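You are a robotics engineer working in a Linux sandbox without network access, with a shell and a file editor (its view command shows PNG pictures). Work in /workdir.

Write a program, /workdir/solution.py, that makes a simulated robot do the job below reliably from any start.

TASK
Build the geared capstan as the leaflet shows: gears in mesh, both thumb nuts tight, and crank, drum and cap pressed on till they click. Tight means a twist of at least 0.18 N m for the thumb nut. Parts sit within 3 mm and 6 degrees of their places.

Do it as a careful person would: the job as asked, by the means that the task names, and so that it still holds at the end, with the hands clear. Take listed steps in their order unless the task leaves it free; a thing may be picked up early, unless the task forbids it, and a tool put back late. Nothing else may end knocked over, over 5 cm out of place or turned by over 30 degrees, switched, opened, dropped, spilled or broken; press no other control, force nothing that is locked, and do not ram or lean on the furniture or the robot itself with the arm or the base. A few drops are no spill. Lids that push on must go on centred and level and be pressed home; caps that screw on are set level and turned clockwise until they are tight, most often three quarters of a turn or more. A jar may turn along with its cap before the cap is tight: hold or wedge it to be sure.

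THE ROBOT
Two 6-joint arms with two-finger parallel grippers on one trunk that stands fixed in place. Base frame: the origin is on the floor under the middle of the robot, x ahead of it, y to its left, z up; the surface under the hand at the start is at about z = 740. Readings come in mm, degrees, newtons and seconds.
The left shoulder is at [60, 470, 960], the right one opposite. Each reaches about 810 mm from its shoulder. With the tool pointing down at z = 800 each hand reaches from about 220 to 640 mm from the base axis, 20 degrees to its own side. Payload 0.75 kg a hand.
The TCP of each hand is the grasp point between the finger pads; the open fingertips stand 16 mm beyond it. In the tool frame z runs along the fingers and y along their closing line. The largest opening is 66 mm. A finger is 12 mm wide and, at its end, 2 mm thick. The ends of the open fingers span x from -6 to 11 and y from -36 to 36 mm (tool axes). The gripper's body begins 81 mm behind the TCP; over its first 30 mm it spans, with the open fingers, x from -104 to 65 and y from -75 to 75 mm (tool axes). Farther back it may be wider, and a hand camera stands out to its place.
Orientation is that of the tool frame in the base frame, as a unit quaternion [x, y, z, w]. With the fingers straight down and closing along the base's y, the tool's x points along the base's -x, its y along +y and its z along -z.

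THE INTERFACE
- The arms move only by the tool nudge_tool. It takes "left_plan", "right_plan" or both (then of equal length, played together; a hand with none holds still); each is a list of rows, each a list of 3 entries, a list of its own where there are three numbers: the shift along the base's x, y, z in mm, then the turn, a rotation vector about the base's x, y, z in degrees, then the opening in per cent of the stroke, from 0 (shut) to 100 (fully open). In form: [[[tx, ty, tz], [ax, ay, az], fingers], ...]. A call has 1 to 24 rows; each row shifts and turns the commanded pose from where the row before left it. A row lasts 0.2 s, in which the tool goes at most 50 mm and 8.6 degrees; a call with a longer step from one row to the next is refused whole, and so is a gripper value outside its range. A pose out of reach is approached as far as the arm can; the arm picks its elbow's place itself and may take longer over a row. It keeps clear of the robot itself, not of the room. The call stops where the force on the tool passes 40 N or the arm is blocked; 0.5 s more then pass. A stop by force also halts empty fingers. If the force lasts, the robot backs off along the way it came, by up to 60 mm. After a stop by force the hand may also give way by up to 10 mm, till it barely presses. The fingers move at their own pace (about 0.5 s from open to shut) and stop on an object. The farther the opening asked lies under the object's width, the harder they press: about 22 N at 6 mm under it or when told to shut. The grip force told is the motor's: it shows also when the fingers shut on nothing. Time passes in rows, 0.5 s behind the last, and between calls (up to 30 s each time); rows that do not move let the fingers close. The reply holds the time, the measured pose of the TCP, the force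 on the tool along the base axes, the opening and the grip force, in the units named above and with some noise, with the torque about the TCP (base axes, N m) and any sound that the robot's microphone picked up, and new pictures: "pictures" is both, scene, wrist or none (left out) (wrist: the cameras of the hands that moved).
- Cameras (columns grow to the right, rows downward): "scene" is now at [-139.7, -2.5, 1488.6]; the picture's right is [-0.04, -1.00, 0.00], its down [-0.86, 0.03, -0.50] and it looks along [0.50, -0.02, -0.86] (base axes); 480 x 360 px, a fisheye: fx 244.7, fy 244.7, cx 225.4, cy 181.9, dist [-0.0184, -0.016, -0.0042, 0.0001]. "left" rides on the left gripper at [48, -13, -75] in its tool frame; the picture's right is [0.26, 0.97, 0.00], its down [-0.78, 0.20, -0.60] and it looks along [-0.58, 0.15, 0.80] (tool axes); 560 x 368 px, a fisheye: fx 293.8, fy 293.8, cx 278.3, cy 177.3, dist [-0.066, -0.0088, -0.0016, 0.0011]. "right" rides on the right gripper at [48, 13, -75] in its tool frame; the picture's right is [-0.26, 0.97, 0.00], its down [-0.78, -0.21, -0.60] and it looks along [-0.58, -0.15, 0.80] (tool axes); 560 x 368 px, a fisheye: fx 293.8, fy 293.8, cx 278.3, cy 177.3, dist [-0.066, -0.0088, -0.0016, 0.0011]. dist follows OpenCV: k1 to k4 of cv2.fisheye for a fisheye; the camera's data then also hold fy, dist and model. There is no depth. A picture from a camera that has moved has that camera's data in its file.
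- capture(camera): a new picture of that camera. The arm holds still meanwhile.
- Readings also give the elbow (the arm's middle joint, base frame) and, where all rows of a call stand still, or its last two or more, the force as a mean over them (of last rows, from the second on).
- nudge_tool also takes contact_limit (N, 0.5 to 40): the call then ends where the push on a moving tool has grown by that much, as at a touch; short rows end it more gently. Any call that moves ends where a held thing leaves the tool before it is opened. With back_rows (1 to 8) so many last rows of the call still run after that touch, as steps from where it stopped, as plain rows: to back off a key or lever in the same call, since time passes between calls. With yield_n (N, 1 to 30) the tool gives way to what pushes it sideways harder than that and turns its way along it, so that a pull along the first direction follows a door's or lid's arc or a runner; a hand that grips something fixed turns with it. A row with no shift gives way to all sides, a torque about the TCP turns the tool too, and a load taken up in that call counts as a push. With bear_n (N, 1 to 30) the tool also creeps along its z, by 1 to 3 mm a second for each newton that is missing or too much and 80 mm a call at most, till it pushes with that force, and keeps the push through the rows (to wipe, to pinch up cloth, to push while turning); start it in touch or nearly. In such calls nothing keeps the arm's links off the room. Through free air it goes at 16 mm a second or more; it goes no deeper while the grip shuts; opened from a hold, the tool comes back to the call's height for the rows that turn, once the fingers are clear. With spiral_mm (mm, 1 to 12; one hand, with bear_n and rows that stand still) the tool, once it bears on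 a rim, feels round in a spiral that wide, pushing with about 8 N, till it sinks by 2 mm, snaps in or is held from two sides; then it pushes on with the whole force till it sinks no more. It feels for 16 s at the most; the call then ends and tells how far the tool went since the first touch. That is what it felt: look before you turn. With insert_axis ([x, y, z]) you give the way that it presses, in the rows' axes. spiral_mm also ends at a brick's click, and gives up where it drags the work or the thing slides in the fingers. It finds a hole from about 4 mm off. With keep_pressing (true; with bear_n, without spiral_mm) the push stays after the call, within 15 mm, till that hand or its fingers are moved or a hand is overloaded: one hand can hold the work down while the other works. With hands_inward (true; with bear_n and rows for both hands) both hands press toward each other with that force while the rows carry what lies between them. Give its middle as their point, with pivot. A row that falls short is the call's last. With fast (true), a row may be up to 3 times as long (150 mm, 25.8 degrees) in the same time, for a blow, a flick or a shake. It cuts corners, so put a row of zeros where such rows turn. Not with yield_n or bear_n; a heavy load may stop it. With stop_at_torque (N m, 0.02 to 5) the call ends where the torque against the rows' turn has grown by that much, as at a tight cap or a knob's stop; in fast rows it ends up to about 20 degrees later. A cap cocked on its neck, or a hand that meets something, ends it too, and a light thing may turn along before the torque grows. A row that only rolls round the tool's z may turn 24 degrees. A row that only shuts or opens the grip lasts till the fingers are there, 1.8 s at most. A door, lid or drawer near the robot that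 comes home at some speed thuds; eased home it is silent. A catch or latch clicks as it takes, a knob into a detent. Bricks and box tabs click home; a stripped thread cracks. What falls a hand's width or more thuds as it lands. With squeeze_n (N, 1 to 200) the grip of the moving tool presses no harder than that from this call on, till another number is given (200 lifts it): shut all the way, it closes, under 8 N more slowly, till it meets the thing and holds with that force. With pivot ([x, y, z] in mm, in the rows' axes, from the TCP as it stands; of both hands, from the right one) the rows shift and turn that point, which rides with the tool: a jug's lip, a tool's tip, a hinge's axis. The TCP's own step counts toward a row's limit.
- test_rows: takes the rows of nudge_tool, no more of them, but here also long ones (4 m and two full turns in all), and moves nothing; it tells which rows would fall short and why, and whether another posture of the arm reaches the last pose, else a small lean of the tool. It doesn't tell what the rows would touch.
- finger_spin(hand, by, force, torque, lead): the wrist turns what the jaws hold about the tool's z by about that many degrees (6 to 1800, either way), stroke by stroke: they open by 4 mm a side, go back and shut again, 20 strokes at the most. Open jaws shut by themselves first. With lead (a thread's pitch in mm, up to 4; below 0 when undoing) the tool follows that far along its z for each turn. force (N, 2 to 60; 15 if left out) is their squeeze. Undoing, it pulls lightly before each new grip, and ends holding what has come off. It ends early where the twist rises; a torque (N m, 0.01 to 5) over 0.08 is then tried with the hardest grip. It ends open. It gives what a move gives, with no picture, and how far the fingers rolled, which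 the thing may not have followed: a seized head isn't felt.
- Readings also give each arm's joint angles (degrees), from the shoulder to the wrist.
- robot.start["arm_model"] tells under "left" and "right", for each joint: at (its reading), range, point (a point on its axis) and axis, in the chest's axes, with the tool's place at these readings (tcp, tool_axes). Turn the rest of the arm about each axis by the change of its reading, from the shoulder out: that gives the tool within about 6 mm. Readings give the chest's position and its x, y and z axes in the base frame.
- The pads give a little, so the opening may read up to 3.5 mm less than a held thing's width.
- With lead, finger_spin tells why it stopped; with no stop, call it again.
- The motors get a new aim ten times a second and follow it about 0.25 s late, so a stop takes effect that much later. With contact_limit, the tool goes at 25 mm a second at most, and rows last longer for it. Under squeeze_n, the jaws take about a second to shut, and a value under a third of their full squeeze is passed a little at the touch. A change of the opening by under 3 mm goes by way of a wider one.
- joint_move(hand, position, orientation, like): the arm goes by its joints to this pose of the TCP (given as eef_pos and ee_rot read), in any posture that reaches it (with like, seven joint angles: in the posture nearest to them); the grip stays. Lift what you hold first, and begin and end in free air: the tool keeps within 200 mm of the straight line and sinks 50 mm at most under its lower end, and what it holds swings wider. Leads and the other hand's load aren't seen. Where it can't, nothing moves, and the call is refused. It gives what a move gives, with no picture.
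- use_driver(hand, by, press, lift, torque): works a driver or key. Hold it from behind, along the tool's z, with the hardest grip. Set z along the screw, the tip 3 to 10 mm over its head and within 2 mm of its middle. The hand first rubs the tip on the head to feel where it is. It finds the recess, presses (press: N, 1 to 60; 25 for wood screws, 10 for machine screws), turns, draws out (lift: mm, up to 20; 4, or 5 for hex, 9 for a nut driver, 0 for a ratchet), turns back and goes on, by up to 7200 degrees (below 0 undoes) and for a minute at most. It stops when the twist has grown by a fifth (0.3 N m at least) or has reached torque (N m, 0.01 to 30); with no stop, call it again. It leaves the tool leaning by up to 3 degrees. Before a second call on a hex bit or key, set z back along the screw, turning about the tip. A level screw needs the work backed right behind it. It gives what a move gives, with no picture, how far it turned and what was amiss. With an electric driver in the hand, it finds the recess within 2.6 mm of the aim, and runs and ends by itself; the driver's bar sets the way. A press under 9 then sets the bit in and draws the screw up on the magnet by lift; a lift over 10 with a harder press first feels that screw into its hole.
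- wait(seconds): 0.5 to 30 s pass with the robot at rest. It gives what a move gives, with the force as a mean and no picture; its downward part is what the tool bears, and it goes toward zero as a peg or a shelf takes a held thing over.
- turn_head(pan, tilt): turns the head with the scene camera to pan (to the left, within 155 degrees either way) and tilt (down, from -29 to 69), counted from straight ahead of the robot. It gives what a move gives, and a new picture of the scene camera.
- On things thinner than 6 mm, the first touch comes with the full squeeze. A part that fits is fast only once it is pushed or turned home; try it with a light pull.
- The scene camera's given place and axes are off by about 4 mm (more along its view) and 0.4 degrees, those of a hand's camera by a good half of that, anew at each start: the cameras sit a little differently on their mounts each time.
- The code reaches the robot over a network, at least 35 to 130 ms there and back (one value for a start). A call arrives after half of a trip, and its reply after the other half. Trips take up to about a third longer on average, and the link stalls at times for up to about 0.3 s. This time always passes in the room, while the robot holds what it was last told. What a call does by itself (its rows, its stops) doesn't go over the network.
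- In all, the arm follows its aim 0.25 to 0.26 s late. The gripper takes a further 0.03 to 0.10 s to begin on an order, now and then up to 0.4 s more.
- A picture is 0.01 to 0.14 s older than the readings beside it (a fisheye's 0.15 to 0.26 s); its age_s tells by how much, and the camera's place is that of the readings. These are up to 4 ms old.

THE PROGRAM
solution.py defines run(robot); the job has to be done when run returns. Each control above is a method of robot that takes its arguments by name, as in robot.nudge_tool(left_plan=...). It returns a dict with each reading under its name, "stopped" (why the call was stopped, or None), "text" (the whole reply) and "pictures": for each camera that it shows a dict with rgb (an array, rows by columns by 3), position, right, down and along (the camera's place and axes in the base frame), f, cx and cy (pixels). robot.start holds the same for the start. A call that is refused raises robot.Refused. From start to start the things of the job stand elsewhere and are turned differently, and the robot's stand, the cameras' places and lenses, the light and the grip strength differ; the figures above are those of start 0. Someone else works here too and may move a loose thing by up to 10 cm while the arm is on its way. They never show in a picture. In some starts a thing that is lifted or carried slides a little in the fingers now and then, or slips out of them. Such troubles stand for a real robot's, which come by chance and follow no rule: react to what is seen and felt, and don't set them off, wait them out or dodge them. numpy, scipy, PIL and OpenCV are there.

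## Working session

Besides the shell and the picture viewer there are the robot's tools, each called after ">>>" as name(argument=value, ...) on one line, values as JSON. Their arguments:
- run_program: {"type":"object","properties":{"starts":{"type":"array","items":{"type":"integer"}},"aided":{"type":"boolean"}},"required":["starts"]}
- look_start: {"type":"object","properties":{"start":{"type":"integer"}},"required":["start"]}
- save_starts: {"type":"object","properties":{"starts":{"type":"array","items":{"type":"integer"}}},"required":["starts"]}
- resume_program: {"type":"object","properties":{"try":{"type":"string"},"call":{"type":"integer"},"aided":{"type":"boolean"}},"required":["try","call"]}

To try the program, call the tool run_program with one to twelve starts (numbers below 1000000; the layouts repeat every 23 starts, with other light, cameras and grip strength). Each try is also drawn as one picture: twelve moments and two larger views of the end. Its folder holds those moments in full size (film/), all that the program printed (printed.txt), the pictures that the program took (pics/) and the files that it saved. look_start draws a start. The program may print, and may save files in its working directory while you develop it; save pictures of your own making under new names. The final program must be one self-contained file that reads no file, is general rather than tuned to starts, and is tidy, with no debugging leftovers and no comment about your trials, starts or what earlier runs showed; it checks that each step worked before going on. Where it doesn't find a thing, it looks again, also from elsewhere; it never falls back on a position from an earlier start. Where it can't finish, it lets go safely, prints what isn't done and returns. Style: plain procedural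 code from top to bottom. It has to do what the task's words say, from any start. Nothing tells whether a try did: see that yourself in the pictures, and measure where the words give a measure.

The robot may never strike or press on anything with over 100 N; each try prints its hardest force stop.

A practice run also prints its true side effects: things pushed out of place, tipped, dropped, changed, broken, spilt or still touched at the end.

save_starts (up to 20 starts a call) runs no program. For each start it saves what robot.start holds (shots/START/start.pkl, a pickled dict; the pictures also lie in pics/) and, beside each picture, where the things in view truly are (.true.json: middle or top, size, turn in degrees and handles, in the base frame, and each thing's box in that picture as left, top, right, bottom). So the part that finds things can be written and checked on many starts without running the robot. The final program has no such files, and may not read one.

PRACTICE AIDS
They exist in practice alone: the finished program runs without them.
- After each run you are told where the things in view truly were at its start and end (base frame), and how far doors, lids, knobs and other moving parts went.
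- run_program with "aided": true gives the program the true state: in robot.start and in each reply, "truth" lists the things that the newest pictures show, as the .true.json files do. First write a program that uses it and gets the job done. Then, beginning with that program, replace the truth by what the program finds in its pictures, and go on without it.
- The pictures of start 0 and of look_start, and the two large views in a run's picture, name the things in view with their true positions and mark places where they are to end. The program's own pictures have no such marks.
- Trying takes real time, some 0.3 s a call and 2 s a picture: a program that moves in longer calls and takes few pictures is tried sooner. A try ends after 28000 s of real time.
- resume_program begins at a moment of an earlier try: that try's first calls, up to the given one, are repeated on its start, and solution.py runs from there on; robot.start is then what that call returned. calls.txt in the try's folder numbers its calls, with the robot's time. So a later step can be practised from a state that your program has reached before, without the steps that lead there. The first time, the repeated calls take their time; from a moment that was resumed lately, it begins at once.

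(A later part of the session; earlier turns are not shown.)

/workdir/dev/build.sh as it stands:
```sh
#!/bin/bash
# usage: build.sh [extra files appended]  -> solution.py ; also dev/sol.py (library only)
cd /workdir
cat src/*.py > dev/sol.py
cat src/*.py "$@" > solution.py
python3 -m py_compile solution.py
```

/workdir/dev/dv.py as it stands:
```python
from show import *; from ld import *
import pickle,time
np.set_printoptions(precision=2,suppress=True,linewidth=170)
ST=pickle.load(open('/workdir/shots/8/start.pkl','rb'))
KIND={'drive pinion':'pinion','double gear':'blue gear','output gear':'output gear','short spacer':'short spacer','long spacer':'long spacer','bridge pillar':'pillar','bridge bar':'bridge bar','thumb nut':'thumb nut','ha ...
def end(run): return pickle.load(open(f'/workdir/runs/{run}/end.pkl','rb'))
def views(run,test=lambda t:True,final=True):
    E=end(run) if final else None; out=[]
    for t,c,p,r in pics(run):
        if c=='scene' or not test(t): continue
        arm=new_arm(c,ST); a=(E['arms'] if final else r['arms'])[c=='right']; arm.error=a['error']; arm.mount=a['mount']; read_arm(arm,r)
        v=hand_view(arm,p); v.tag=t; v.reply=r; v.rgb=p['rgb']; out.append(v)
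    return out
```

```bash
cd /workdir/dev; cat slips.py; echo ------; cat slides.py; echo -----
```

```text
from dv import *
import glob, os, sys, collections
carries = collections.Counter()
for d in sorted(sum((glob.glob('/workdir/runs/' + p) for p in sys.argv[1:]), [])):
    if not os.path.exists(d + '/log.pkl'): continue
    L = load(os.path.basename(d)); prev = [None, None]; t0 = [0, 0]; k = 0
    for i, (t, r) in enumerate(L):
        for a in (0, 1):
            h = r['arms'][a].get('held')
            if h and not prev[a]: carries[h] += 1; t0[a] = L[i - 1][1]['clock']; k += 1
            prev[a] = h
        if 'left the tool' in (r.get('stopped') or ''):
            a = int('right hand' in r['stopped']); s = ('left', 'right')[a]; h = prev[a]
            after = [x for t2, r2 in L[i:i + 12] for x in r2.get('truth') or [] if KIND.get(x['name']) == (h or '').replace('yellow', 'blue') and length(x['centre'][:2] - np.array(r[s + '_eef_pos'][:2])) < 150]
            print(os.path.basename(d), r['n'], 'carry', k, h, s, 'dt %.1f' % (r['clock'] - t0[a]), 'z', r[s + '_eef_pos'][2], 'grip', L[i - 1][1][s + '_grip_force'], r['stopped'][:18], r.get('heard'), [(x['centre'], x['tilt']) for x in after[-1:]])
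print(carries)
------
from dv import *
import glob, os, sys, collections
arms = [new_arm('left', ST), new_arm('right', ST)]
for d in sorted(sum((glob.glob('/workdir/runs/' + p) for p in sys.argv[1:]), [])):
    if not os.path.exists(d + '/log.pkl'): continue
    L = load(os.path.basename(d)); out = []; rel = [None, None]; t0 = [0, 0]; k = 0; prev = [None, None]
    for i, (t, r) in enumerate(L):
        if 'clock' not in r: continue
        for a in (0, 1):
            h = r['arms'][a].get('held')
            if h and not prev[a]: k += 1; t0[a] = L[i - 1][1]['clock']
            prev[a] = h
            if not h: rel[a] = None; continue
            arm = arms[a]; arm.error = r['arms'][a]['error']; read_arm(arm, r); T = true_tool(arm)
            c = [x for x in r.get('truth') or [] if KIND.get(x['name']) == h.replace('yellow', 'blue')]
            if not c: continue
            x = min(c, key=lambda x: length(x['centre'] - T[:3, 3])); now = carry(inverse(T), x['centre'])
            if length(now) > 60 and rel[a] is None: continue
            if rel[a] is not None and r['clock'] - t0[a] < 9 and length(now - rel[a]) > 2.6 and len(r['arguments'].get(arm.name + '_plan', [])) > 4 and r['clock'] - t0[a] < 8:
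                out.append('%d:%s#%d %s' % (r['n'], h, k, np.round(now - rel[a]).astype(int)))
            rel[a] = now
    print(os.path.basename(d), '; '.join(out))
-----
```

```bash
cd /workdir; for f in $(grep -l "slipped" runs/0[2-3]*/notes.txt); do echo "== $f"; grep -B3 "slipped" $f | cut -c1-110; done 2>/dev/null | head -120
```

```text
== runs/026_start26/notes.txt
[352] hover thumb nut 0.73 0.47 [-2.36  0.97 -0.43]
[355] at grasp thumb nut 0.75 0.41 [-0.16 -0.11 -0.86] [ 0.31  0.96 -0.63  0.09 -0.17  0.23]
[356] width 24.7
[357] SETBACK the thumb nut has slipped out of the fingers
== runs/028_start129/notes.txt
[350] hover thumb nut 0.88 0.84 [-0.41 -0.18  0.22]
[354] at grasp thumb nut 0.84 0.74 [ 0.31  0.01 -0.22] [-0.2   0.1  -0.27  0.13 -0.18  0.11]
[355] width 24.8
[356] SETBACK the thumb nut has slipped out of the fingers
== runs/029_start147/notes.txt
[327] at grasp bridge bar 0.91 0.82 [ 0.39 -0.2  -1.46] [ 1.1   0.19 -0.2   0.03 -0.03 -0.13]
[328] width 29.4
[330] !! [] stopped in row 8 (left hand): the held thing left the tool; the commanded pose is now the measured
[330] SETBACK the bridge bar has slipped out of the fingers
--
[515] hover thumb nut 0.91 0.82 [-1.16  1.01 -0.26]
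[519] at grasp thumb nut 0.71 0.65 [-0.06 -0.84 -0.73] [-0.74 -0.97 -0.04 -0.45 -0.16 -0.03]
[520] width 24.8
[521] SETBACK the thumb nut has slipped out of the fingers
== runs/029_start148/notes.txt
[320] at grasp thumb nut 0.82 0.77 [-0.19  0.44 -0.09] [-0.13 -0.02 -0.37 -0.3   0.05 -0.01]
[321] width 24.1
[323] !! [] stopped in row 9 (right hand): the held thing left the tool; the commanded pose is now the measure
[323] SETBACK the thumb nut has slipped out of the fingers
== runs/033_start463/notes.txt
[502] hover thumb nut 0.92 0.88 [ 2.88 -1.71 -0.04]
[505] at grasp thumb nut 0.81 0.78 [0.92 0.39 0.12] [ 0.47 -0.35 -0.18  0.04 -0.02  0.3 ]
[506] width 25.0
[507] SETBACK the thumb nut has slipped out of the fingers
--
[527] at grasp thumb nut 0.73 0.7 [0.42 1.08 0.01] [-0.07  0.75  0.02  0.14  0.11  0.3 ]
[528] width 24.6
[530] !! [] stopped in row 9 (right hand): the held thing left the tool; the commanded pose is now the measure
[530] SETBACK the thumb nut has slipped out of the fingers
== runs/033_start470/notes.txt
[491] at grasp thumb nut 0.72 0.68 [ 0.36  0.03 -1.08] [-0.41 -0.8   0.18  0.29 -0.14 -0.28]
[492] width 24.7
[494] !! [] stopped in row 8 (left hand): the held thing left the tool; the commanded pose is now the measured
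[494] SETBACK the thumb nut has slipped out of the fingers
== runs/033_start471/notes.txt
[356] at grasp thumb nut 0.75 0.7 [-0.29 -0.05  0.29] [-0.49 -0.46 -0.52 -0.08 -0.03 -0.08]
[357] width 25.0
[359] !! [] stopped in row 10 (left hand): the held thing left the tool; the commanded pose is now the measure
[359] SETBACK the thumb nut has slipped out of the fingers
== runs/034_start463/notes.txt
[207] at grasp nut on edge 0.77 0.74 [ 0.32 -0.   -0.97] [-0.03  0.52  0.02 -0.06 -0.03 -0.1 ]
[208] width 25.0
[209] !! [] stopped in row 4 (left hand): the held thing left the tool; the commanded pose is now the measured
[209] SETBACK the nut on edge has slipped out of the fingers
== runs/035_start463/notes.txt
[293] hover bridge bar 0.98 0.93 [-0.37 -2.45 -0.88]
[296] at grasp bridge bar 0.91 0.65 [ 0.14  0.34 -0.32] [ 0.55  0.43 -0.32 -0.11  0.    0.17]
[297] width 29.4
[298] SETBACK the bridge bar has slipped out of the fingers
== runs/035_start473/notes.txt
[815] hover cap 0.47 0.43 [-2.44  2.93  0.03]
[818] at grasp cap 0.49 0.44 [ 0.98 -2.01 -0.55] [ 0.86 -0.46  0.3  -0.02  0.21  0.17]
[819] width 21.1
[820] SETBACK the cap has slipped out of the fingers
== runs/035_start478/notes.txt
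[507] at grasp thumb nut 0.84 0.81 [ 0.54 -0.18 -0.93] [ 0.2  -0.23 -1.    0.14 -0.01 -0.14]
[508] width 25.1
[510] !! [] stopped in row 12 (right hand): the held thing left the tool; the commanded pose is now the measur
[510] SETBACK the thumb nut has slipped out of the fingers
```

```bash
cd /workdir; df -h . /tmp | cat; du -sh runs; du -sh runs/038_start471; rm -f /tmp/capdata.pkl
dev/build.sh dev/x_common.py dev/x_full.py
```

```text
Filesystem      Size  Used Avail Use% Mounted on
/dev/vda        252G   26G   56G  32% /
/dev/vda        252G   26G   56G  32% /
23G	runs
346M	runs/038_start471
```

>>> run_program(starts=[926,941,931,939,934,924,933,936,932,921,922,929], aided=true)

```text
start 926: the program ran to its end; ended at 1337 s after 800 calls; force stops 0; side effects: none; picture: runs/049_start926/film.png
truly, at the start (base frame, mm): drive pinion middle [565.0, 445.0, 766.0], turned -111.0 degrees; double gear middle [387.0, 557.0, 750.0], turned 18.0 degrees; double gear middle [674.0, 244.0, 750.0], turned 24.0 degrees; output gear middle [586.0, -147.0, 755.0], turned 128.0 degrees; long spacer middle [614.0, 383.0, 751.0], turned -173.0 degrees; bridge pillar middle [473.0, 307.0, 757.0], turned -90.0 degrees; bridge pillar middle [710.0, 331.0, 757.0], turned -18.0 degrees; bridge bar middle [413.0, 228.0, 744.0], turned 92.0 degrees; thumb nut middle [425.0, -202.0, 747.0], turned -110.0 degrees; thumb nut middle [589.0, -30.0, 747.0], turned 77.0 degrees; hand crank middle [647.0, 51.0, 754.0], turned 4.0 degrees; capstan drum middle [453.0, -29.0, 763.0], turned 129.0 degrees; drum cap middle [654.0, -54.0, 748.0], turned -131.0 degrees; capstan bedplate middle [545.0, 200.0, 775.0], turned -90.0 degrees; launch motor middle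 [370.0, -261.0, 750.0], turned -96.0 degrees; launch battery middle [445.0, -270.0, 750.0], turned -86.0 degrees
truly, at the end (base frame, mm): double gear middle [521.0, 227.0, 762.0], turned -140.0 degrees; double gear middle [514.0, 192.0, 773.0], turned -98.0 degrees; output gear middle [508.0, 156.0, 789.0], turned 48.0 degrees; long spacer middle [508.0, 156.0, 763.0], turned 54.0 degrees; bridge pillar middle [499.0, 111.0, 769.0], turned -167.0 degrees; bridge bar middle [518.0, 210.0, 790.0], turned -101.0 degrees; thumb nut middle [499.0, 111.0, 802.0], turned 67.0 degrees; thumb nut middle [537.0, 307.0, 802.0], turned -37.0 degrees; hand crank middle [528.0, 262.0, 812.0], turned -38.0 degrees; capstan drum middle [508.0, 156.0, 820.0], turned 68.0 degrees; drum cap middle [508.0, 156.0, 844.0], turned -154.0 degrees; steering servo middle [365.0, -350.0, 753.0], turned -82.0 degrees; main deck middle [395.0, -535.0, 758.0], turned -88.0 degrees; trim weight middle [445.0, -365.0, 748.0], turned -95.0 degrees; launch motor middle [370.0, -261.0, 750.0], turned -96.0 degrees; launch battery middle [445.0, -270.0, 750.0], turned -86.0 degrees
Setback: the blue gear is not where it was.
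built

start 941: the program ran to its end; ended at 493 s after 268 calls; force stops 0; side effects: none; picture: runs/049_start941/film.png
truly, at the start (base frame, mm): drive pinion middle [439.0, 416.0, 766.0], turned -139.0 degrees; double gear middle [638.0, 293.0, 750.0], turned -97.0 degrees; double gear middle [634.0, -34.0, 750.0], turned -173.0 degrees; output gear middle [313.0, -73.0, 755.0], turned 151.0 degrees; short spacer middle [408.0, 3.0, 745.0], turned 122.0 degrees; long spacer middle [350.0, 156.0, 751.0], turned 2.0 degrees; bridge pillar middle [303.0, 281.0, 757.0], turned 81.0 degrees; bridge bar middle [399.0, 184.0, 744.0], turned 91.0 degrees; thumb nut middle [632.0, -253.0, 747.0], turned 5.0 degrees; thumb nut middle [593.0, -153.0, 747.0], turned 82.0 degrees; hand crank middle [499.0, -98.0, 754.0], turned -46.0 degrees; capstan drum middle [400.0, -189.0, 763.0], turned -67.0 degrees; drum cap middle [365.0, 2.0, 748.0], turned 59.0 degrees; launch motor middle [320.0, -311.0, 750.0], turned -96.0 degrees; launch battery middle [395.0, -320.0, 750.0], turned -86.0 degrees; capstan bedplate middle [495.0, 150.0, 775.0], turned -90.0 degrees
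truly, at the end (base frame, mm): drive pinion middle [487.0, 213.0, 778.0], turned 92.0 degrees; double gear middle [482.0, 178.0, 762.0], turned 149.0 degrees; double gear middle [685.0, -15.0, 750.0], turned -25.0 degrees; output gear middle [313.0, -73.0, 755.0], turned 151.0 degrees; short spacer middle [476.0, 142.0, 757.0], turned 33.0 degrees; long spacer middle [471.0, 106.0, 763.0], turned -88.0 degrees; bridge pillar middle [617.0, 546.0, 757.0], turned -4.0 degrees; bridge pillar middle [303.0, 281.0, 757.0], turned 81.0 degrees; bridge bar middle [399.0, 184.0, 744.0], turned 91.0 degrees; hand crank middle [499.0, -98.0, 754.0], turned -46.0 degrees; capstan drum middle [400.0, -189.0, 763.0], turned -67.0 degrees; drum cap middle [365.0, 2.0, 748.0], turned 59.0 degrees; steering servo middle [315.0, -400.0, 753.0], turned -82.0 degrees; trim weight middle [395.0, -415.0, 748.0], turned -95.0 degrees; launch motor middle [320.0, -311.0, 750.0], turned -96.0 degrees; main deck middle [345.0, -585.0, 758.0], turned -88.0 degrees
Setback: the fingers did not close on the yellow gear.
Setback: the fingers did not close on the yellow gear.
Setback: the yellow gear is not where it was.
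Setback: neither hand has a way to grip the yellow gear.
Setback: neither hand has a way to grip the yellow gear.
Setback: neither hand has a way to grip the yellow gear.
Setback: neither hand has a way to grip the yellow gear.
Setback: neither hand has a way to grip the yellow gear.
Setback: neither hand has a way to grip the yellow gear.
Setback: neither hand has a way to grip the yellow gear.
yellow gear neither hand has a way to grip the yellow gear

start 931: the program ran to its end; ended at 1312 s after 796 calls; force stops 0; side effects: none; picture: runs/049_start931/film.png
truly, at the start (base frame, mm): drive pinion middle [551.0, 285.0, 766.0], turned -87.0 degrees; double gear middle [643.0, 286.0, 750.0], turned 70.0 degrees; double gear middle [613.0, 25.0, 750.0], turned 27.0 degrees; output gear middle [562.0, -154.0, 755.0], turned 154.0 degrees; short spacer middle [456.0, 447.0, 745.0], turned -138.0 degrees; long spacer middle [319.0, 327.0, 751.0], turned 18.0 degrees; bridge pillar middle [395.0, 141.0, 757.0], turned -171.0 degrees; bridge pillar middle [300.0, 402.0, 757.0], turned -149.0 degrees; bridge bar middle [330.0, 95.0, 744.0], turned -96.0 degrees; thumb nut middle [498.0, -66.0, 747.0], turned 51.0 degrees; thumb nut middle [350.0, -166.0, 747.0], turned -90.0 degrees; hand crank middle [431.0, -272.0, 754.0], turned -180.0 degrees; capstan drum middle [403.0, -184.0, 763.0], turned -114.0 degrees; drum cap middle [393.0, 21.0, 748.0], turned 46.0 degrees; capstan bedplate middle [495.0, 100.0, 775.0], turned -90.0 degrees; launch motor middle [321.0, -360.0, 750.0], turned -96.0 degrees
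truly, at the end (base frame, mm): double gear middle [471.0, 146.0, 762.0], turned -57.0 degrees; double gear middle [459.0, 112.0, 773.0], turned -147.0 degrees; output gear middle [449.0, 78.0, 789.0], turned 18.0 degrees; bridge pillar middle [435.0, 34.0, 769.0], turned 81.0 degrees; bridge bar middle [465.0, 129.0, 790.0], turned -108.0 degrees; thumb nut middle [495.0, 225.0, 802.0], turned -74.0 degrees; thumb nut middle [435.0, 34.0, 802.0], turned 178.0 degrees; hand crank middle [481.0, 181.0, 812.0], turned 99.0 degrees; capstan drum middle [449.0, 78.0, 820.0], turned 172.0 degrees; drum cap middle [449.0, 78.0, 844.0], turned -81.0 degrees; steering servo middle [315.0, -450.0, 753.0], turned -82.0 degrees; launch motor middle [321.0, -360.0, 750.0], turned -96.0 degrees; trim weight middle [395.0, -465.0, 748.0], turned -95.0 degrees; launch battery middle [395.0, -370.0, 750.0], turned -86.0 degrees; main deck middle [345.0, -635.0, 758.0], turned -88.0 degrees; deck bollard middle [490.0, -450.0, 750.0], turned -90.0 degrees
built

start 939: the program ran to its end; ended at 1331 s after 772 calls; force stops 0; side effects: none; picture: runs/049_start939/film.png
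truly, at the start (base frame, mm): drive pinion middle [606.0, 60.0, 766.0], turned -40.0 degrees; double gear middle [323.0, 493.0, 750.0], turned 48.0 degrees; double gear middle [513.0, -163.0, 750.0], turned 58.0 degrees; output gear middle [397.0, -271.0, 755.0], turned 144.0 degrees; short spacer middle [510.0, 293.0, 745.0], turned -82.0 degrees; long spacer middle [386.0, 75.0, 751.0], turned 35.0 degrees; bridge pillar middle [595.0, 287.0, 757.0], turned -129.0 degrees; bridge pillar middle [423.0, 26.0, 757.0], turned 66.0 degrees; bridge bar middle [355.0, 227.0, 744.0], turned 72.0 degrees; thumb nut middle [313.0, 49.0, 747.0], turned 111.0 degrees; thumb nut middle [338.0, -78.0, 747.0], turned -24.0 degrees; hand crank middle [524.0, -313.0, 754.0], turned -81.0 degrees; capstan drum middle [415.0, -174.0, 763.0], turned -99.0 degrees; drum cap middle [310.0, -246.0, 748.0], turned -160.0 degrees; capstan bedplate middle [495.0, 100.0, 775.0], turned -90.0 degrees; launch motor middle [320.0, -361.0, 750.0], turned -96.0 degrees
truly, at the end (base frame, mm): double gear middle [458.0, 136.0, 762.0], turned -133.0 degrees; double gear middle [444.0, 102.0, 773.0], turned -70.0 degrees; output gear middle [430.0, 69.0, 789.0], turned 31.0 degrees; bridge pillar middle [412.0, 27.0, 769.0], turned 89.0 degrees; bridge bar middle [451.0, 119.0, 790.0], turned -113.0 degrees; thumb nut middle [490.0, 211.0, 802.0], turned -8.0 degrees; thumb nut middle [413.0, 27.0, 802.0], turned -132.0 degrees; hand crank middle [472.0, 169.0, 812.0], turned 176.0 degrees; capstan drum middle [430.0, 69.0, 820.0], turned -163.0 degrees; drum cap middle [430.0, 69.0, 844.0], turned 138.0 degrees; steering servo middle [315.0, -450.0, 753.0], turned -82.0 degrees; launch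 motor middle [320.0, -361.0, 750.0], turned -96.0 degrees; trim weight middle [395.0, -465.0, 748.0], turned -95.0 degrees; launch battery middle [395.0, -370.0, 750.0], turned -86.0 degrees; main deck middle [345.0, -635.0, 758.0], turned -88.0 degrees; deck bollard middle [490.0, -450.0, 750.0], turned -90.0 degrees
Setback: the blue gear is not where it was.
built

start 934: the program ran to its end; ended at 1363 s after 800 calls; force stops 0; side effects: none; picture: runs/049_start934/film.png
truly, at the start (base frame, mm): drive pinion middle [594.0, 349.0, 766.0], turned -159.0 degrees; double gear middle [556.0, 164.0, 750.0], turned -29.0 degrees; double gear middle [598.0, -313.0, 750.0], turned -55.0 degrees; output gear middle [490.0, -275.0, 755.0], turned -77.0 degrees; short spacer middle [485.0, 294.0, 745.0], turned -26.0 degrees; bridge pillar middle [441.0, 337.0, 757.0], turned -69.0 degrees; bridge pillar middle [510.0, 507.0, 757.0], turned -49.0 degrees; bridge bar middle [305.0, 158.0, 744.0], turned 107.0 degrees; thumb nut middle [346.0, -84.0, 747.0], turned -134.0 degrees; thumb nut middle [385.0, -239.0, 747.0], turned -56.0 degrees; hand crank middle [591.0, -1.0, 754.0], turned -116.0 degrees; capstan drum middle [314.0, -259.0, 763.0], turned -111.0 degrees; drum cap middle [357.0, -162.0, 748.0], turned -34.0 degrees; capstan bedplate middle [445.0, 100.0, 775.0], turned -90.0 degrees; launch motor middle [270.0, -361.0, 750.0], turned -96.0 degrees; capstan leaflet middle [750.0, 170.0, 873.0], turned -93.0 degrees
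truly, at the end (base frame, mm): double gear middle [422.0, 137.0, 762.0], turned -114.0 degrees; double gear middle [412.0, 102.0, 773.0], turned -73.0 degrees; output gear middle [403.0, 67.0, 789.0], turned -119.0 degrees; bridge pillar middle [392.0, 23.0, 769.0], turned -168.0 degrees; bridge bar middle [417.0, 120.0, 790.0], turned 75.0 degrees; thumb nut middle [443.0, 216.0, 802.0], turned 126.0 degrees; thumb nut middle [392.0, 23.0, 802.0], turned -135.0 degrees; hand crank middle [431.0, 172.0, 812.0], turned 73.0 degrees; capstan drum middle [403.0, 67.0, 820.0], turned -157.0 degrees; drum cap middle [403.0, 67.0, 844.0], turned -110.0 degrees; steering servo middle [265.0, -450.0, 753.0], turned -82.0 degrees; launch motor middle [270.0, -361.0, 750.0], turned -96.0 degrees; trim weight middle [345.0, -465.0, 748.0], turned -95.0 degrees; launch battery middle [345.0, -370.0, 750.0], turned -86.0 degrees; deck bollard middle [440.0, -450.0, 750.0], turned -90.0 degrees; deck bollard middle [440.0, -370.0, 750.0], turned -90.0 degrees
Setback: the yellow gear is not where it was.
built

start 924: the program ran to its end; ended at 1341 s after 751 calls; force stops 0; side effects: none; picture: runs/049_start924/film.png
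truly, at the start (base frame, mm): drive pinion middle [582.0, 220.0, 766.0], turned 122.0 degrees; double gear middle [602.0, 315.0, 750.0], turned -180.0 degrees; double gear middle [341.0, -25.0, 750.0], turned 30.0 degrees; output gear middle [386.0, -118.0, 755.0], turned 180.0 degrees; short spacer middle [284.0, -11.0, 745.0], turned 88.0 degrees; long spacer middle [392.0, 397.0, 751.0], turned 93.0 degrees; bridge pillar middle [653.0, 330.0, 757.0], turned 171.0 degrees; bridge pillar middle [424.0, 283.0, 757.0], turned 30.0 degrees; bridge bar middle [294.0, 141.0, 744.0], turned -118.0 degrees; thumb nut middle [598.0, 28.0, 747.0], turned 23.0 degrees; thumb nut middle [445.0, -191.0, 747.0], turned -62.0 degrees; hand crank middle [280.0, -226.0, 754.0], turned -15.0 degrees; capstan drum middle [517.0, -100.0, 763.0], turned 34.0 degrees; drum cap middle [329.0, -108.0, 748.0], turned -100.0 degrees; capstan bedplate middle [445.0, 100.0, 775.0], turned -90.0 degrees; launch battery middle [345.0, -370.0, 750.0], turned -86.0 degrees
truly, at the end (base frame, mm): drive pinion middle [434.0, 173.0, 778.0], turned -12.0 degrees; double gear middle [427.0, 138.0, 762.0], turned -84.0 degrees; double gear middle [419.0, 103.0, 773.0], turned -175.0 degrees; output gear middle [412.0, 68.0, 789.0], turned 101.0 degrees; bridge pillar middle [402.0, 23.0, 769.0], turned 39.0 degrees; bridge bar middle [423.0, 121.0, 790.0], turned 78.0 degrees; thumb nut middle [444.0, 218.0, 802.0], turned 180.0 degrees; thumb nut middle [402.0, 23.0, 802.0], turned -160.0 degrees; hand crank middle [434.0, 173.0, 812.0], turned -163.0 degrees; capstan drum middle [412.0, 68.0, 820.0], turned -27.0 degrees; drum cap middle [412.0, 68.0, 844.0], turned -151.0 degrees;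 steering servo middle [265.0, -450.0, 753.0], turned -82.0 degrees; launch motor middle [271.0, -360.0, 750.0], turned -96.0 degrees; trim weight middle [345.0, -465.0, 748.0], turned -95.0 degrees; launch battery middle [345.0, -370.0, 750.0], turned -86.0 degrees; deck bollard middle [440.0, -450.0, 750.0], turned -90.0 degrees
built

start 933: the program ran to its end; ended at 1262 s after 720 calls; force stops 0; side effects: none; picture: runs/049_start933/film.png
truly, at the start (base frame, mm): drive pinion middle [554.0, 95.0, 766.0], turned -169.0 degrees; double gear middle [265.0, 190.0, 750.0], turned -146.0 degrees; double gear middle [535.0, -209.0, 750.0], turned -10.0 degrees; output gear middle [392.0, -79.0, 755.0], turned -114.0 degrees; long spacer middle [419.0, 313.0, 751.0], turned -5.0 degrees; bridge pillar middle [525.0, 179.0, 757.0], turned -117.0 degrees; bridge pillar middle [457.0, 349.0, 757.0], turned 6.0 degrees; bridge bar middle [307.0, 9.0, 744.0], turned 91.0 degrees; thumb nut middle [563.0, 47.0, 747.0], turned 177.0 degrees; thumb nut middle [358.0, -156.0, 747.0], turned 94.0 degrees; hand crank middle [548.0, -121.0, 754.0], turned 100.0 degrees; capstan drum middle [361.0, -259.0, 763.0], turned -79.0 degrees; drum cap middle [412.0, -150.0, 748.0], turned -142.0 degrees; launch motor middle [270.0, -361.0, 750.0], turned -96.0 degrees; launch battery middle [345.0, -370.0, 750.0], turned -86.0 degrees; deck bollard middle [440.0, -370.0, 750.0], turned -90.0 degrees
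truly, at the end (base frame, mm): drive pinion middle [431.0, 172.0, 778.0], turned 60.0 degrees; double gear middle [425.0, 137.0, 762.0], turned 118.0 degrees; double gear middle [418.0, 101.0, 773.0], turned -92.0 degrees; output gear middle [412.0, 66.0, 789.0], turned -106.0 degrees; bridge pillar middle [403.0, 21.0, 769.0], turned 132.0 degrees; bridge bar middle [422.0, 119.0, 790.0], turned 80.0 degrees; thumb nut middle [440.0, 217.0, 802.0], turned 74.0 degrees; thumb nut middle [404.0, 21.0, 802.0], turned 16.0 degrees; hand crank middle [431.0, 172.0, 812.0], turned 19.0 degrees; capstan drum middle [412.0, 66.0, 820.0], turned -113.0 degrees; drum cap middle [412.0, 66.0, 844.0], turned 158.0 degrees; steering servo middle [265.0, -450.0, 753.0], turned -82.0 degrees; launch motor middle [270.0, -361.0, 750.0], turned -96.0 degrees; trim weight middle [345.0, -465.0, 748.0], turned -95.0 degrees; launch battery middle [345.0, -370.0, 750.0], turned -86.0 degrees; deck bollard middle [440.0, -450.0, 750.0], turned -90.0 degrees
built

start 936: the program ran to its end; ended at 1213 s after 702 calls; force stops 0; side effects: none; picture: runs/049_start936/film.png
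truly, at the start (base frame, mm): drive pinion middle [386.0, 273.0, 766.0], turned -55.0 degrees; double gear middle [298.0, 458.0, 750.0], turned -129.0 degrees; double gear middle [422.0, -137.0, 750.0], turned 66.0 degrees; output gear middle [598.0, -203.0, 755.0], turned 85.0 degrees; short spacer middle [251.0, 340.0, 745.0], turned -56.0 degrees; long spacer middle [594.0, 287.0, 751.0], turned 152.0 degrees; bridge pillar middle [452.0, 388.0, 757.0], turned 136.0 degrees; bridge pillar middle [371.0, 178.0, 757.0], turned 89.0 degrees; bridge bar middle [252.0, 87.0, 744.0], turned -96.0 degrees; thumb nut middle [427.0, -282.0, 747.0], turned 39.0 degrees; thumb nut middle [320.0, -5.0, 747.0], turned -115.0 degrees; hand crank middle [564.0, 111.0, 754.0], turned 134.0 degrees; capstan drum middle [333.0, -84.0, 763.0], turned -122.0 degrees; drum cap middle [540.0, -24.0, 748.0], turned -20.0 degrees; launch motor middle [270.0, -361.0, 750.0], turned -96.0 degrees; launch battery middle [345.0, -370.0, 750.0], turned -86.0 degrees
truly, at the end (base frame, mm): double gear middle [422.0, 137.0, 762.0], turned 94.0 degrees; double gear middle [416.0, 102.0, 773.0], turned -106.0 degrees; output gear middle [409.0, 67.0, 789.0], turned 50.0 degrees; bridge pillar middle [400.0, 21.0, 769.0], turned -2.0 degrees; bridge bar middle [419.0, 120.0, 790.0], turned -101.0 degrees; thumb nut middle [400.0, 22.0, 802.0], turned -26.0 degrees; thumb nut middle [438.0, 218.0, 802.0], turned 146.0 degrees; hand crank middle [430.0, 173.0, 812.0], turned -2.0 degrees; capstan drum middle [409.0, 67.0, 820.0], turned 171.0 degrees; drum cap middle [409.0, 67.0, 844.0], turned -58.0 degrees; steering servo middle [265.0, -450.0, 753.0], turned -82.0 degrees; launch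 motor middle [270.0, -361.0, 750.0], turned -96.0 degrees; trim weight middle [345.0, -465.0, 748.0], turned -95.0 degrees; launch battery middle [345.0, -370.0, 750.0], turned -86.0 degrees; deck bollard middle [440.0, -450.0, 750.0], turned -90.0 degrees; deck bollard middle [440.0, -370.0, 750.0], turned -90.0 degrees
built

start 932: the program ran to its end; ended at 1466 s after 829 calls; force stops 0; side effects: none; picture: runs/049_start932/film.png
truly, at the start (base frame, mm): drive pinion middle [405.0, 324.0, 766.0], turned 120.0 degrees; double gear middle [342.0, 482.0, 750.0], turned 79.0 degrees; double gear middle [522.0, -232.0, 750.0], turned 74.0 degrees; output gear middle [606.0, 119.0, 755.0], turned 105.0 degrees; short spacer middle [588.0, 178.0, 745.0], turned -19.0 degrees; long spacer middle [594.0, 470.0, 751.0], turned 0.0 degrees; bridge pillar middle [347.0, 362.0, 757.0], turned 111.0 degrees; bridge pillar middle [368.0, 36.0, 757.0], turned -100.0 degrees; bridge bar middle [320.0, 194.0, 744.0], turned -84.0 degrees; thumb nut middle [348.0, -155.0, 747.0], turned -56.0 degrees; thumb nut middle [365.0, -10.0, 747.0], turned -176.0 degrees; hand crank middle [415.0, -85.0, 754.0], turned 180.0 degrees; capstan drum middle [370.0, -259.0, 763.0], turned -104.0 degrees; drum cap middle [574.0, -31.0, 748.0], turned -4.0 degrees; capstan bedplate middle [445.0, 100.0, 775.0], turned -90.0 degrees; launch battery middle [345.0, -370.0, 750.0], turned -86.0 degrees
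truly, at the end (base frame, mm): double gear middle [423.0, 141.0, 762.0], turned -60.0 degrees; double gear middle [418.0, 105.0, 773.0], turned 31.0 degrees; output gear middle [412.0, 70.0, 789.0], turned 2.0 degrees; bridge pillar middle [406.0, 24.0, 769.0], turned -159.0 degrees; bridge bar middle [420.0, 124.0, 790.0], turned -98.0 degrees; thumb nut middle [406.0, 24.0, 802.0], turned -160.0 degrees; thumb nut middle [434.0, 222.0, 802.0], turned 6.0 degrees; hand crank middle [427.0, 176.0, 812.0], turned 106.0 degrees; capstan drum middle [412.0, 70.0, 820.0], turned -92.0 degrees; drum cap middle [412.0, 70.0, 844.0], turned -134.0 degrees; steering servo middle [265.0, -450.0, 753.0], turned -82.0 degrees; launch motor middle [271.0, -360.0, 750.0], turned -96.0 degrees; trim weight middle [345.0, -465.0, 748.0], turned -95.0 degrees; launch battery middle [345.0, -370.0, 750.0], turned -86.0 degrees; deck bollard middle [440.0, -450.0, 750.0], turned -90.0 degrees; deck bollard middle [440.0, -370.0, 750.0], turned -90.0 degrees
Setback: the pillar sits too high.
Setback: the pillar sits too high.
Setback: the pillar does not go down to its seat.
Setback: the pillar sits too high.
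built

start 921: the program ran to its end; ended at 1363 s after 805 calls; force stops 0; side effects: none; picture: runs/049_start921/film.png
truly, at the start (base frame, mm): drive pinion middle [469.0, 331.0, 766.0], turned -40.0 degrees; double gear middle [674.0, 385.0, 750.0], turned 44.0 degrees; double gear middle [635.0, -294.0, 750.0], turned -172.0 degrees; output gear middle [525.0, -264.0, 755.0], turned -122.0 degrees; short spacer middle [294.0, 251.0, 745.0], turned -142.0 degrees; long spacer middle [352.0, 81.0, 751.0], turned -167.0 degrees; bridge pillar middle [319.0, 359.0, 757.0], turned -46.0 degrees; bridge pillar middle [585.0, 211.0, 757.0], turned -158.0 degrees; bridge bar middle [288.0, 84.0, 744.0], turned -95.0 degrees; thumb nut middle [253.0, -188.0, 747.0], turned -63.0 degrees; thumb nut middle [537.0, -133.0, 747.0], turned -94.0 degrees; hand crank middle [464.0, -115.0, 754.0], turned -147.0 degrees; capstan drum middle [593.0, 74.0, 763.0], turned 38.0 degrees; drum cap middle [553.0, -57.0, 748.0], turned -59.0 degrees; capstan bedplate middle [445.0, 100.0, 775.0], turned -90.0 degrees; launch battery middle [345.0, -370.0, 750.0], turned -86.0 degrees
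truly, at the end (base frame, mm): drive pinion middle [436.0, 169.0, 778.0], turned -163.0 degrees; double gear middle [429.0, 133.0, 762.0], turned -86.0 degrees; double gear middle [423.0, 98.0, 773.0], turned 121.0 degrees; output gear middle [417.0, 62.0, 789.0], turned -168.0 degrees; bridge pillar middle [409.0, 17.0, 769.0], turned 92.0 degrees; bridge bar middle [426.0, 116.0, 790.0], turned -100.0 degrees; thumb nut middle [444.0, 214.0, 802.0], turned 35.0 degrees; thumb nut middle [409.0, 17.0, 802.0], turned -174.0 degrees; hand crank middle [436.0, 169.0, 812.0], turned 161.0 degrees; capstan drum middle [417.0, 62.0, 820.0], turned 16.0 degrees; drum cap middle [417.0, 62.0, 844.0], turned -125.0 degrees; steering servo middle [265.0, -450.0, 753.0], turned -82.0 degrees; launch motor middle [270.0, -361.0, 750.0], turned -96.0 degrees; trim weight middle [345.0, -465.0, 748.0], turned -95.0 degrees; launch battery middle [345.0, -370.0, 750.0], turned -86.0 degrees; deck bollard middle [440.0, -450.0, 750.0], turned -90.0 degrees
built

start 922: the program ran to its end; ended at 1334 s after 746 calls; force stops 0; side effects: none; picture: runs/049_start922/film.png
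truly, at the start (base frame, mm): drive pinion middle [497.0, 288.0, 766.0], turned -27.0 degrees; double gear middle [586.0, 37.0, 750.0], turned 23.0 degrees; double gear middle [575.0, -156.0, 750.0], turned 116.0 degrees; output gear middle [537.0, -49.0, 755.0], turned 156.0 degrees; short spacer middle [294.0, 368.0, 745.0], turned 154.0 degrees; long spacer middle [525.0, 127.0, 751.0], turned 17.0 degrees; bridge pillar middle [575.0, 297.0, 757.0], turned 3.0 degrees; bridge pillar middle [441.0, 355.0, 757.0], turned 34.0 degrees; bridge bar middle [286.0, 158.0, 744.0], turned -100.0 degrees; thumb nut middle [238.0, -229.0, 747.0], turned -79.0 degrees; thumb nut middle [260.0, -129.0, 747.0], turned -162.0 degrees; hand crank middle [416.0, -302.0, 754.0], turned -121.0 degrees; capstan drum middle [393.0, -169.0, 763.0], turned -64.0 degrees; drum cap middle [599.0, -302.0, 748.0], turned 6.0 degrees; capstan bedplate middle [445.0, 100.0, 775.0], turned -90.0 degrees; launch motor middle [270.0, -361.0, 750.0], turned -96.0 degrees
truly, at the end (base frame, mm): drive pinion middle [434.0, 171.0, 778.0], turned -147.0 degrees; double gear middle [428.0, 136.0, 762.0], turned 178.0 degrees; double gear middle [421.0, 101.0, 773.0], turned 122.0 degrees; output gear middle [415.0, 65.0, 789.0], turned 146.0 degrees; bridge pillar middle [406.0, 20.0, 769.0], turned -119.0 degrees; bridge bar middle [424.0, 119.0, 790.0], turned -101.0 degrees; thumb nut middle [406.0, 20.0, 802.0], turned -64.0 degrees; thumb nut middle [443.0, 217.0, 802.0], turned 61.0 degrees; hand crank middle [434.0, 171.0, 812.0], turned -142.0 degrees; capstan drum middle [415.0, 65.0, 820.0], turned -116.0 degrees; drum cap middle [415.0, 65.0, 844.0], turned -26.0 degrees;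 steering servo middle [265.0, -450.0, 753.0], turned -82.0 degrees; launch motor middle [270.0, -361.0, 750.0], turned -96.0 degrees; trim weight middle [345.0, -465.0, 748.0], turned -95.0 degrees; launch battery middle [345.0, -370.0, 750.0], turned -86.0 degrees; deck bollard middle [440.0, -450.0, 750.0], turned -90.0 degrees
built

start 929: the program ran to its end; ended at 1324 s after 751 calls; force stops 0; side effects: none; picture: runs/049_start929/film.png
truly, at the start (base frame, mm): drive pinion middle [599.0, 80.0, 766.0], turned -143.0 degrees; double gear middle [384.0, 366.0, 750.0], turned -48.0 degrees; double gear middle [309.0, -92.0, 750.0], turned 174.0 degrees; output gear middle [544.0, -82.0, 755.0], turned -48.0 degrees; short spacer middle [339.0, 94.0, 745.0], turned -101.0 degrees; long spacer middle [274.0, 324.0, 751.0], turned 159.0 degrees; bridge pillar middle [647.0, 307.0, 757.0], turned -96.0 degrees; bridge pillar middle [265.0, 369.0, 757.0], turned -38.0 degrees; bridge bar middle [271.0, 171.0, 744.0], turned -91.0 degrees; thumb nut middle [355.0, -164.0, 747.0], turned -158.0 degrees; thumb nut middle [244.0, -82.0, 747.0], turned -165.0 degrees; hand crank middle [416.0, -103.0, 754.0], turned -101.0 degrees; capstan drum middle [536.0, -160.0, 763.0], turned 116.0 degrees; drum cap middle [418.0, -331.0, 748.0], turned 167.0 degrees; capstan bedplate middle [445.0, 100.0, 775.0], turned -90.0 degrees; launch motor middle [271.0, -360.0, 750.0], turned -96.0 degrees
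truly, at the end (base frame, mm): drive pinion middle [431.0, 173.0, 778.0], turned 119.0 degrees; double gear middle [424.0, 138.0, 762.0], turned 178.0 degrees; double gear middle [417.0, 102.0, 773.0], turned 87.0 degrees; output gear middle [410.0, 67.0, 789.0], turned -105.0 degrees; bridge pillar middle [401.0, 22.0, 769.0], turned -172.0 degrees; bridge bar middle [420.0, 121.0, 790.0], turned -101.0 degrees; thumb nut middle [401.0, 22.0, 802.0], turned 110.0 degrees; thumb nut middle [440.0, 218.0, 802.0], turned -46.0 degrees; hand crank middle [431.0, 173.0, 812.0], turned -134.0 degrees; capstan drum middle [410.0, 67.0, 820.0], turned 65.0 degrees; drum cap middle [410.0, 67.0, 844.0], turned 155.0 degrees; steering servo middle [265.0, -450.0, 753.0], turned -82.0 degrees; launch motor middle [271.0, -360.0, 750.0], turned -96.0 degrees; trim weight middle [345.0, -465.0, 748.0], turned -95.0 degrees; launch battery middle [345.0, -370.0, 750.0], turned -86.0 degrees; deck bollard middle [440.0, -450.0, 750.0], turned -90.0 degrees
built
```

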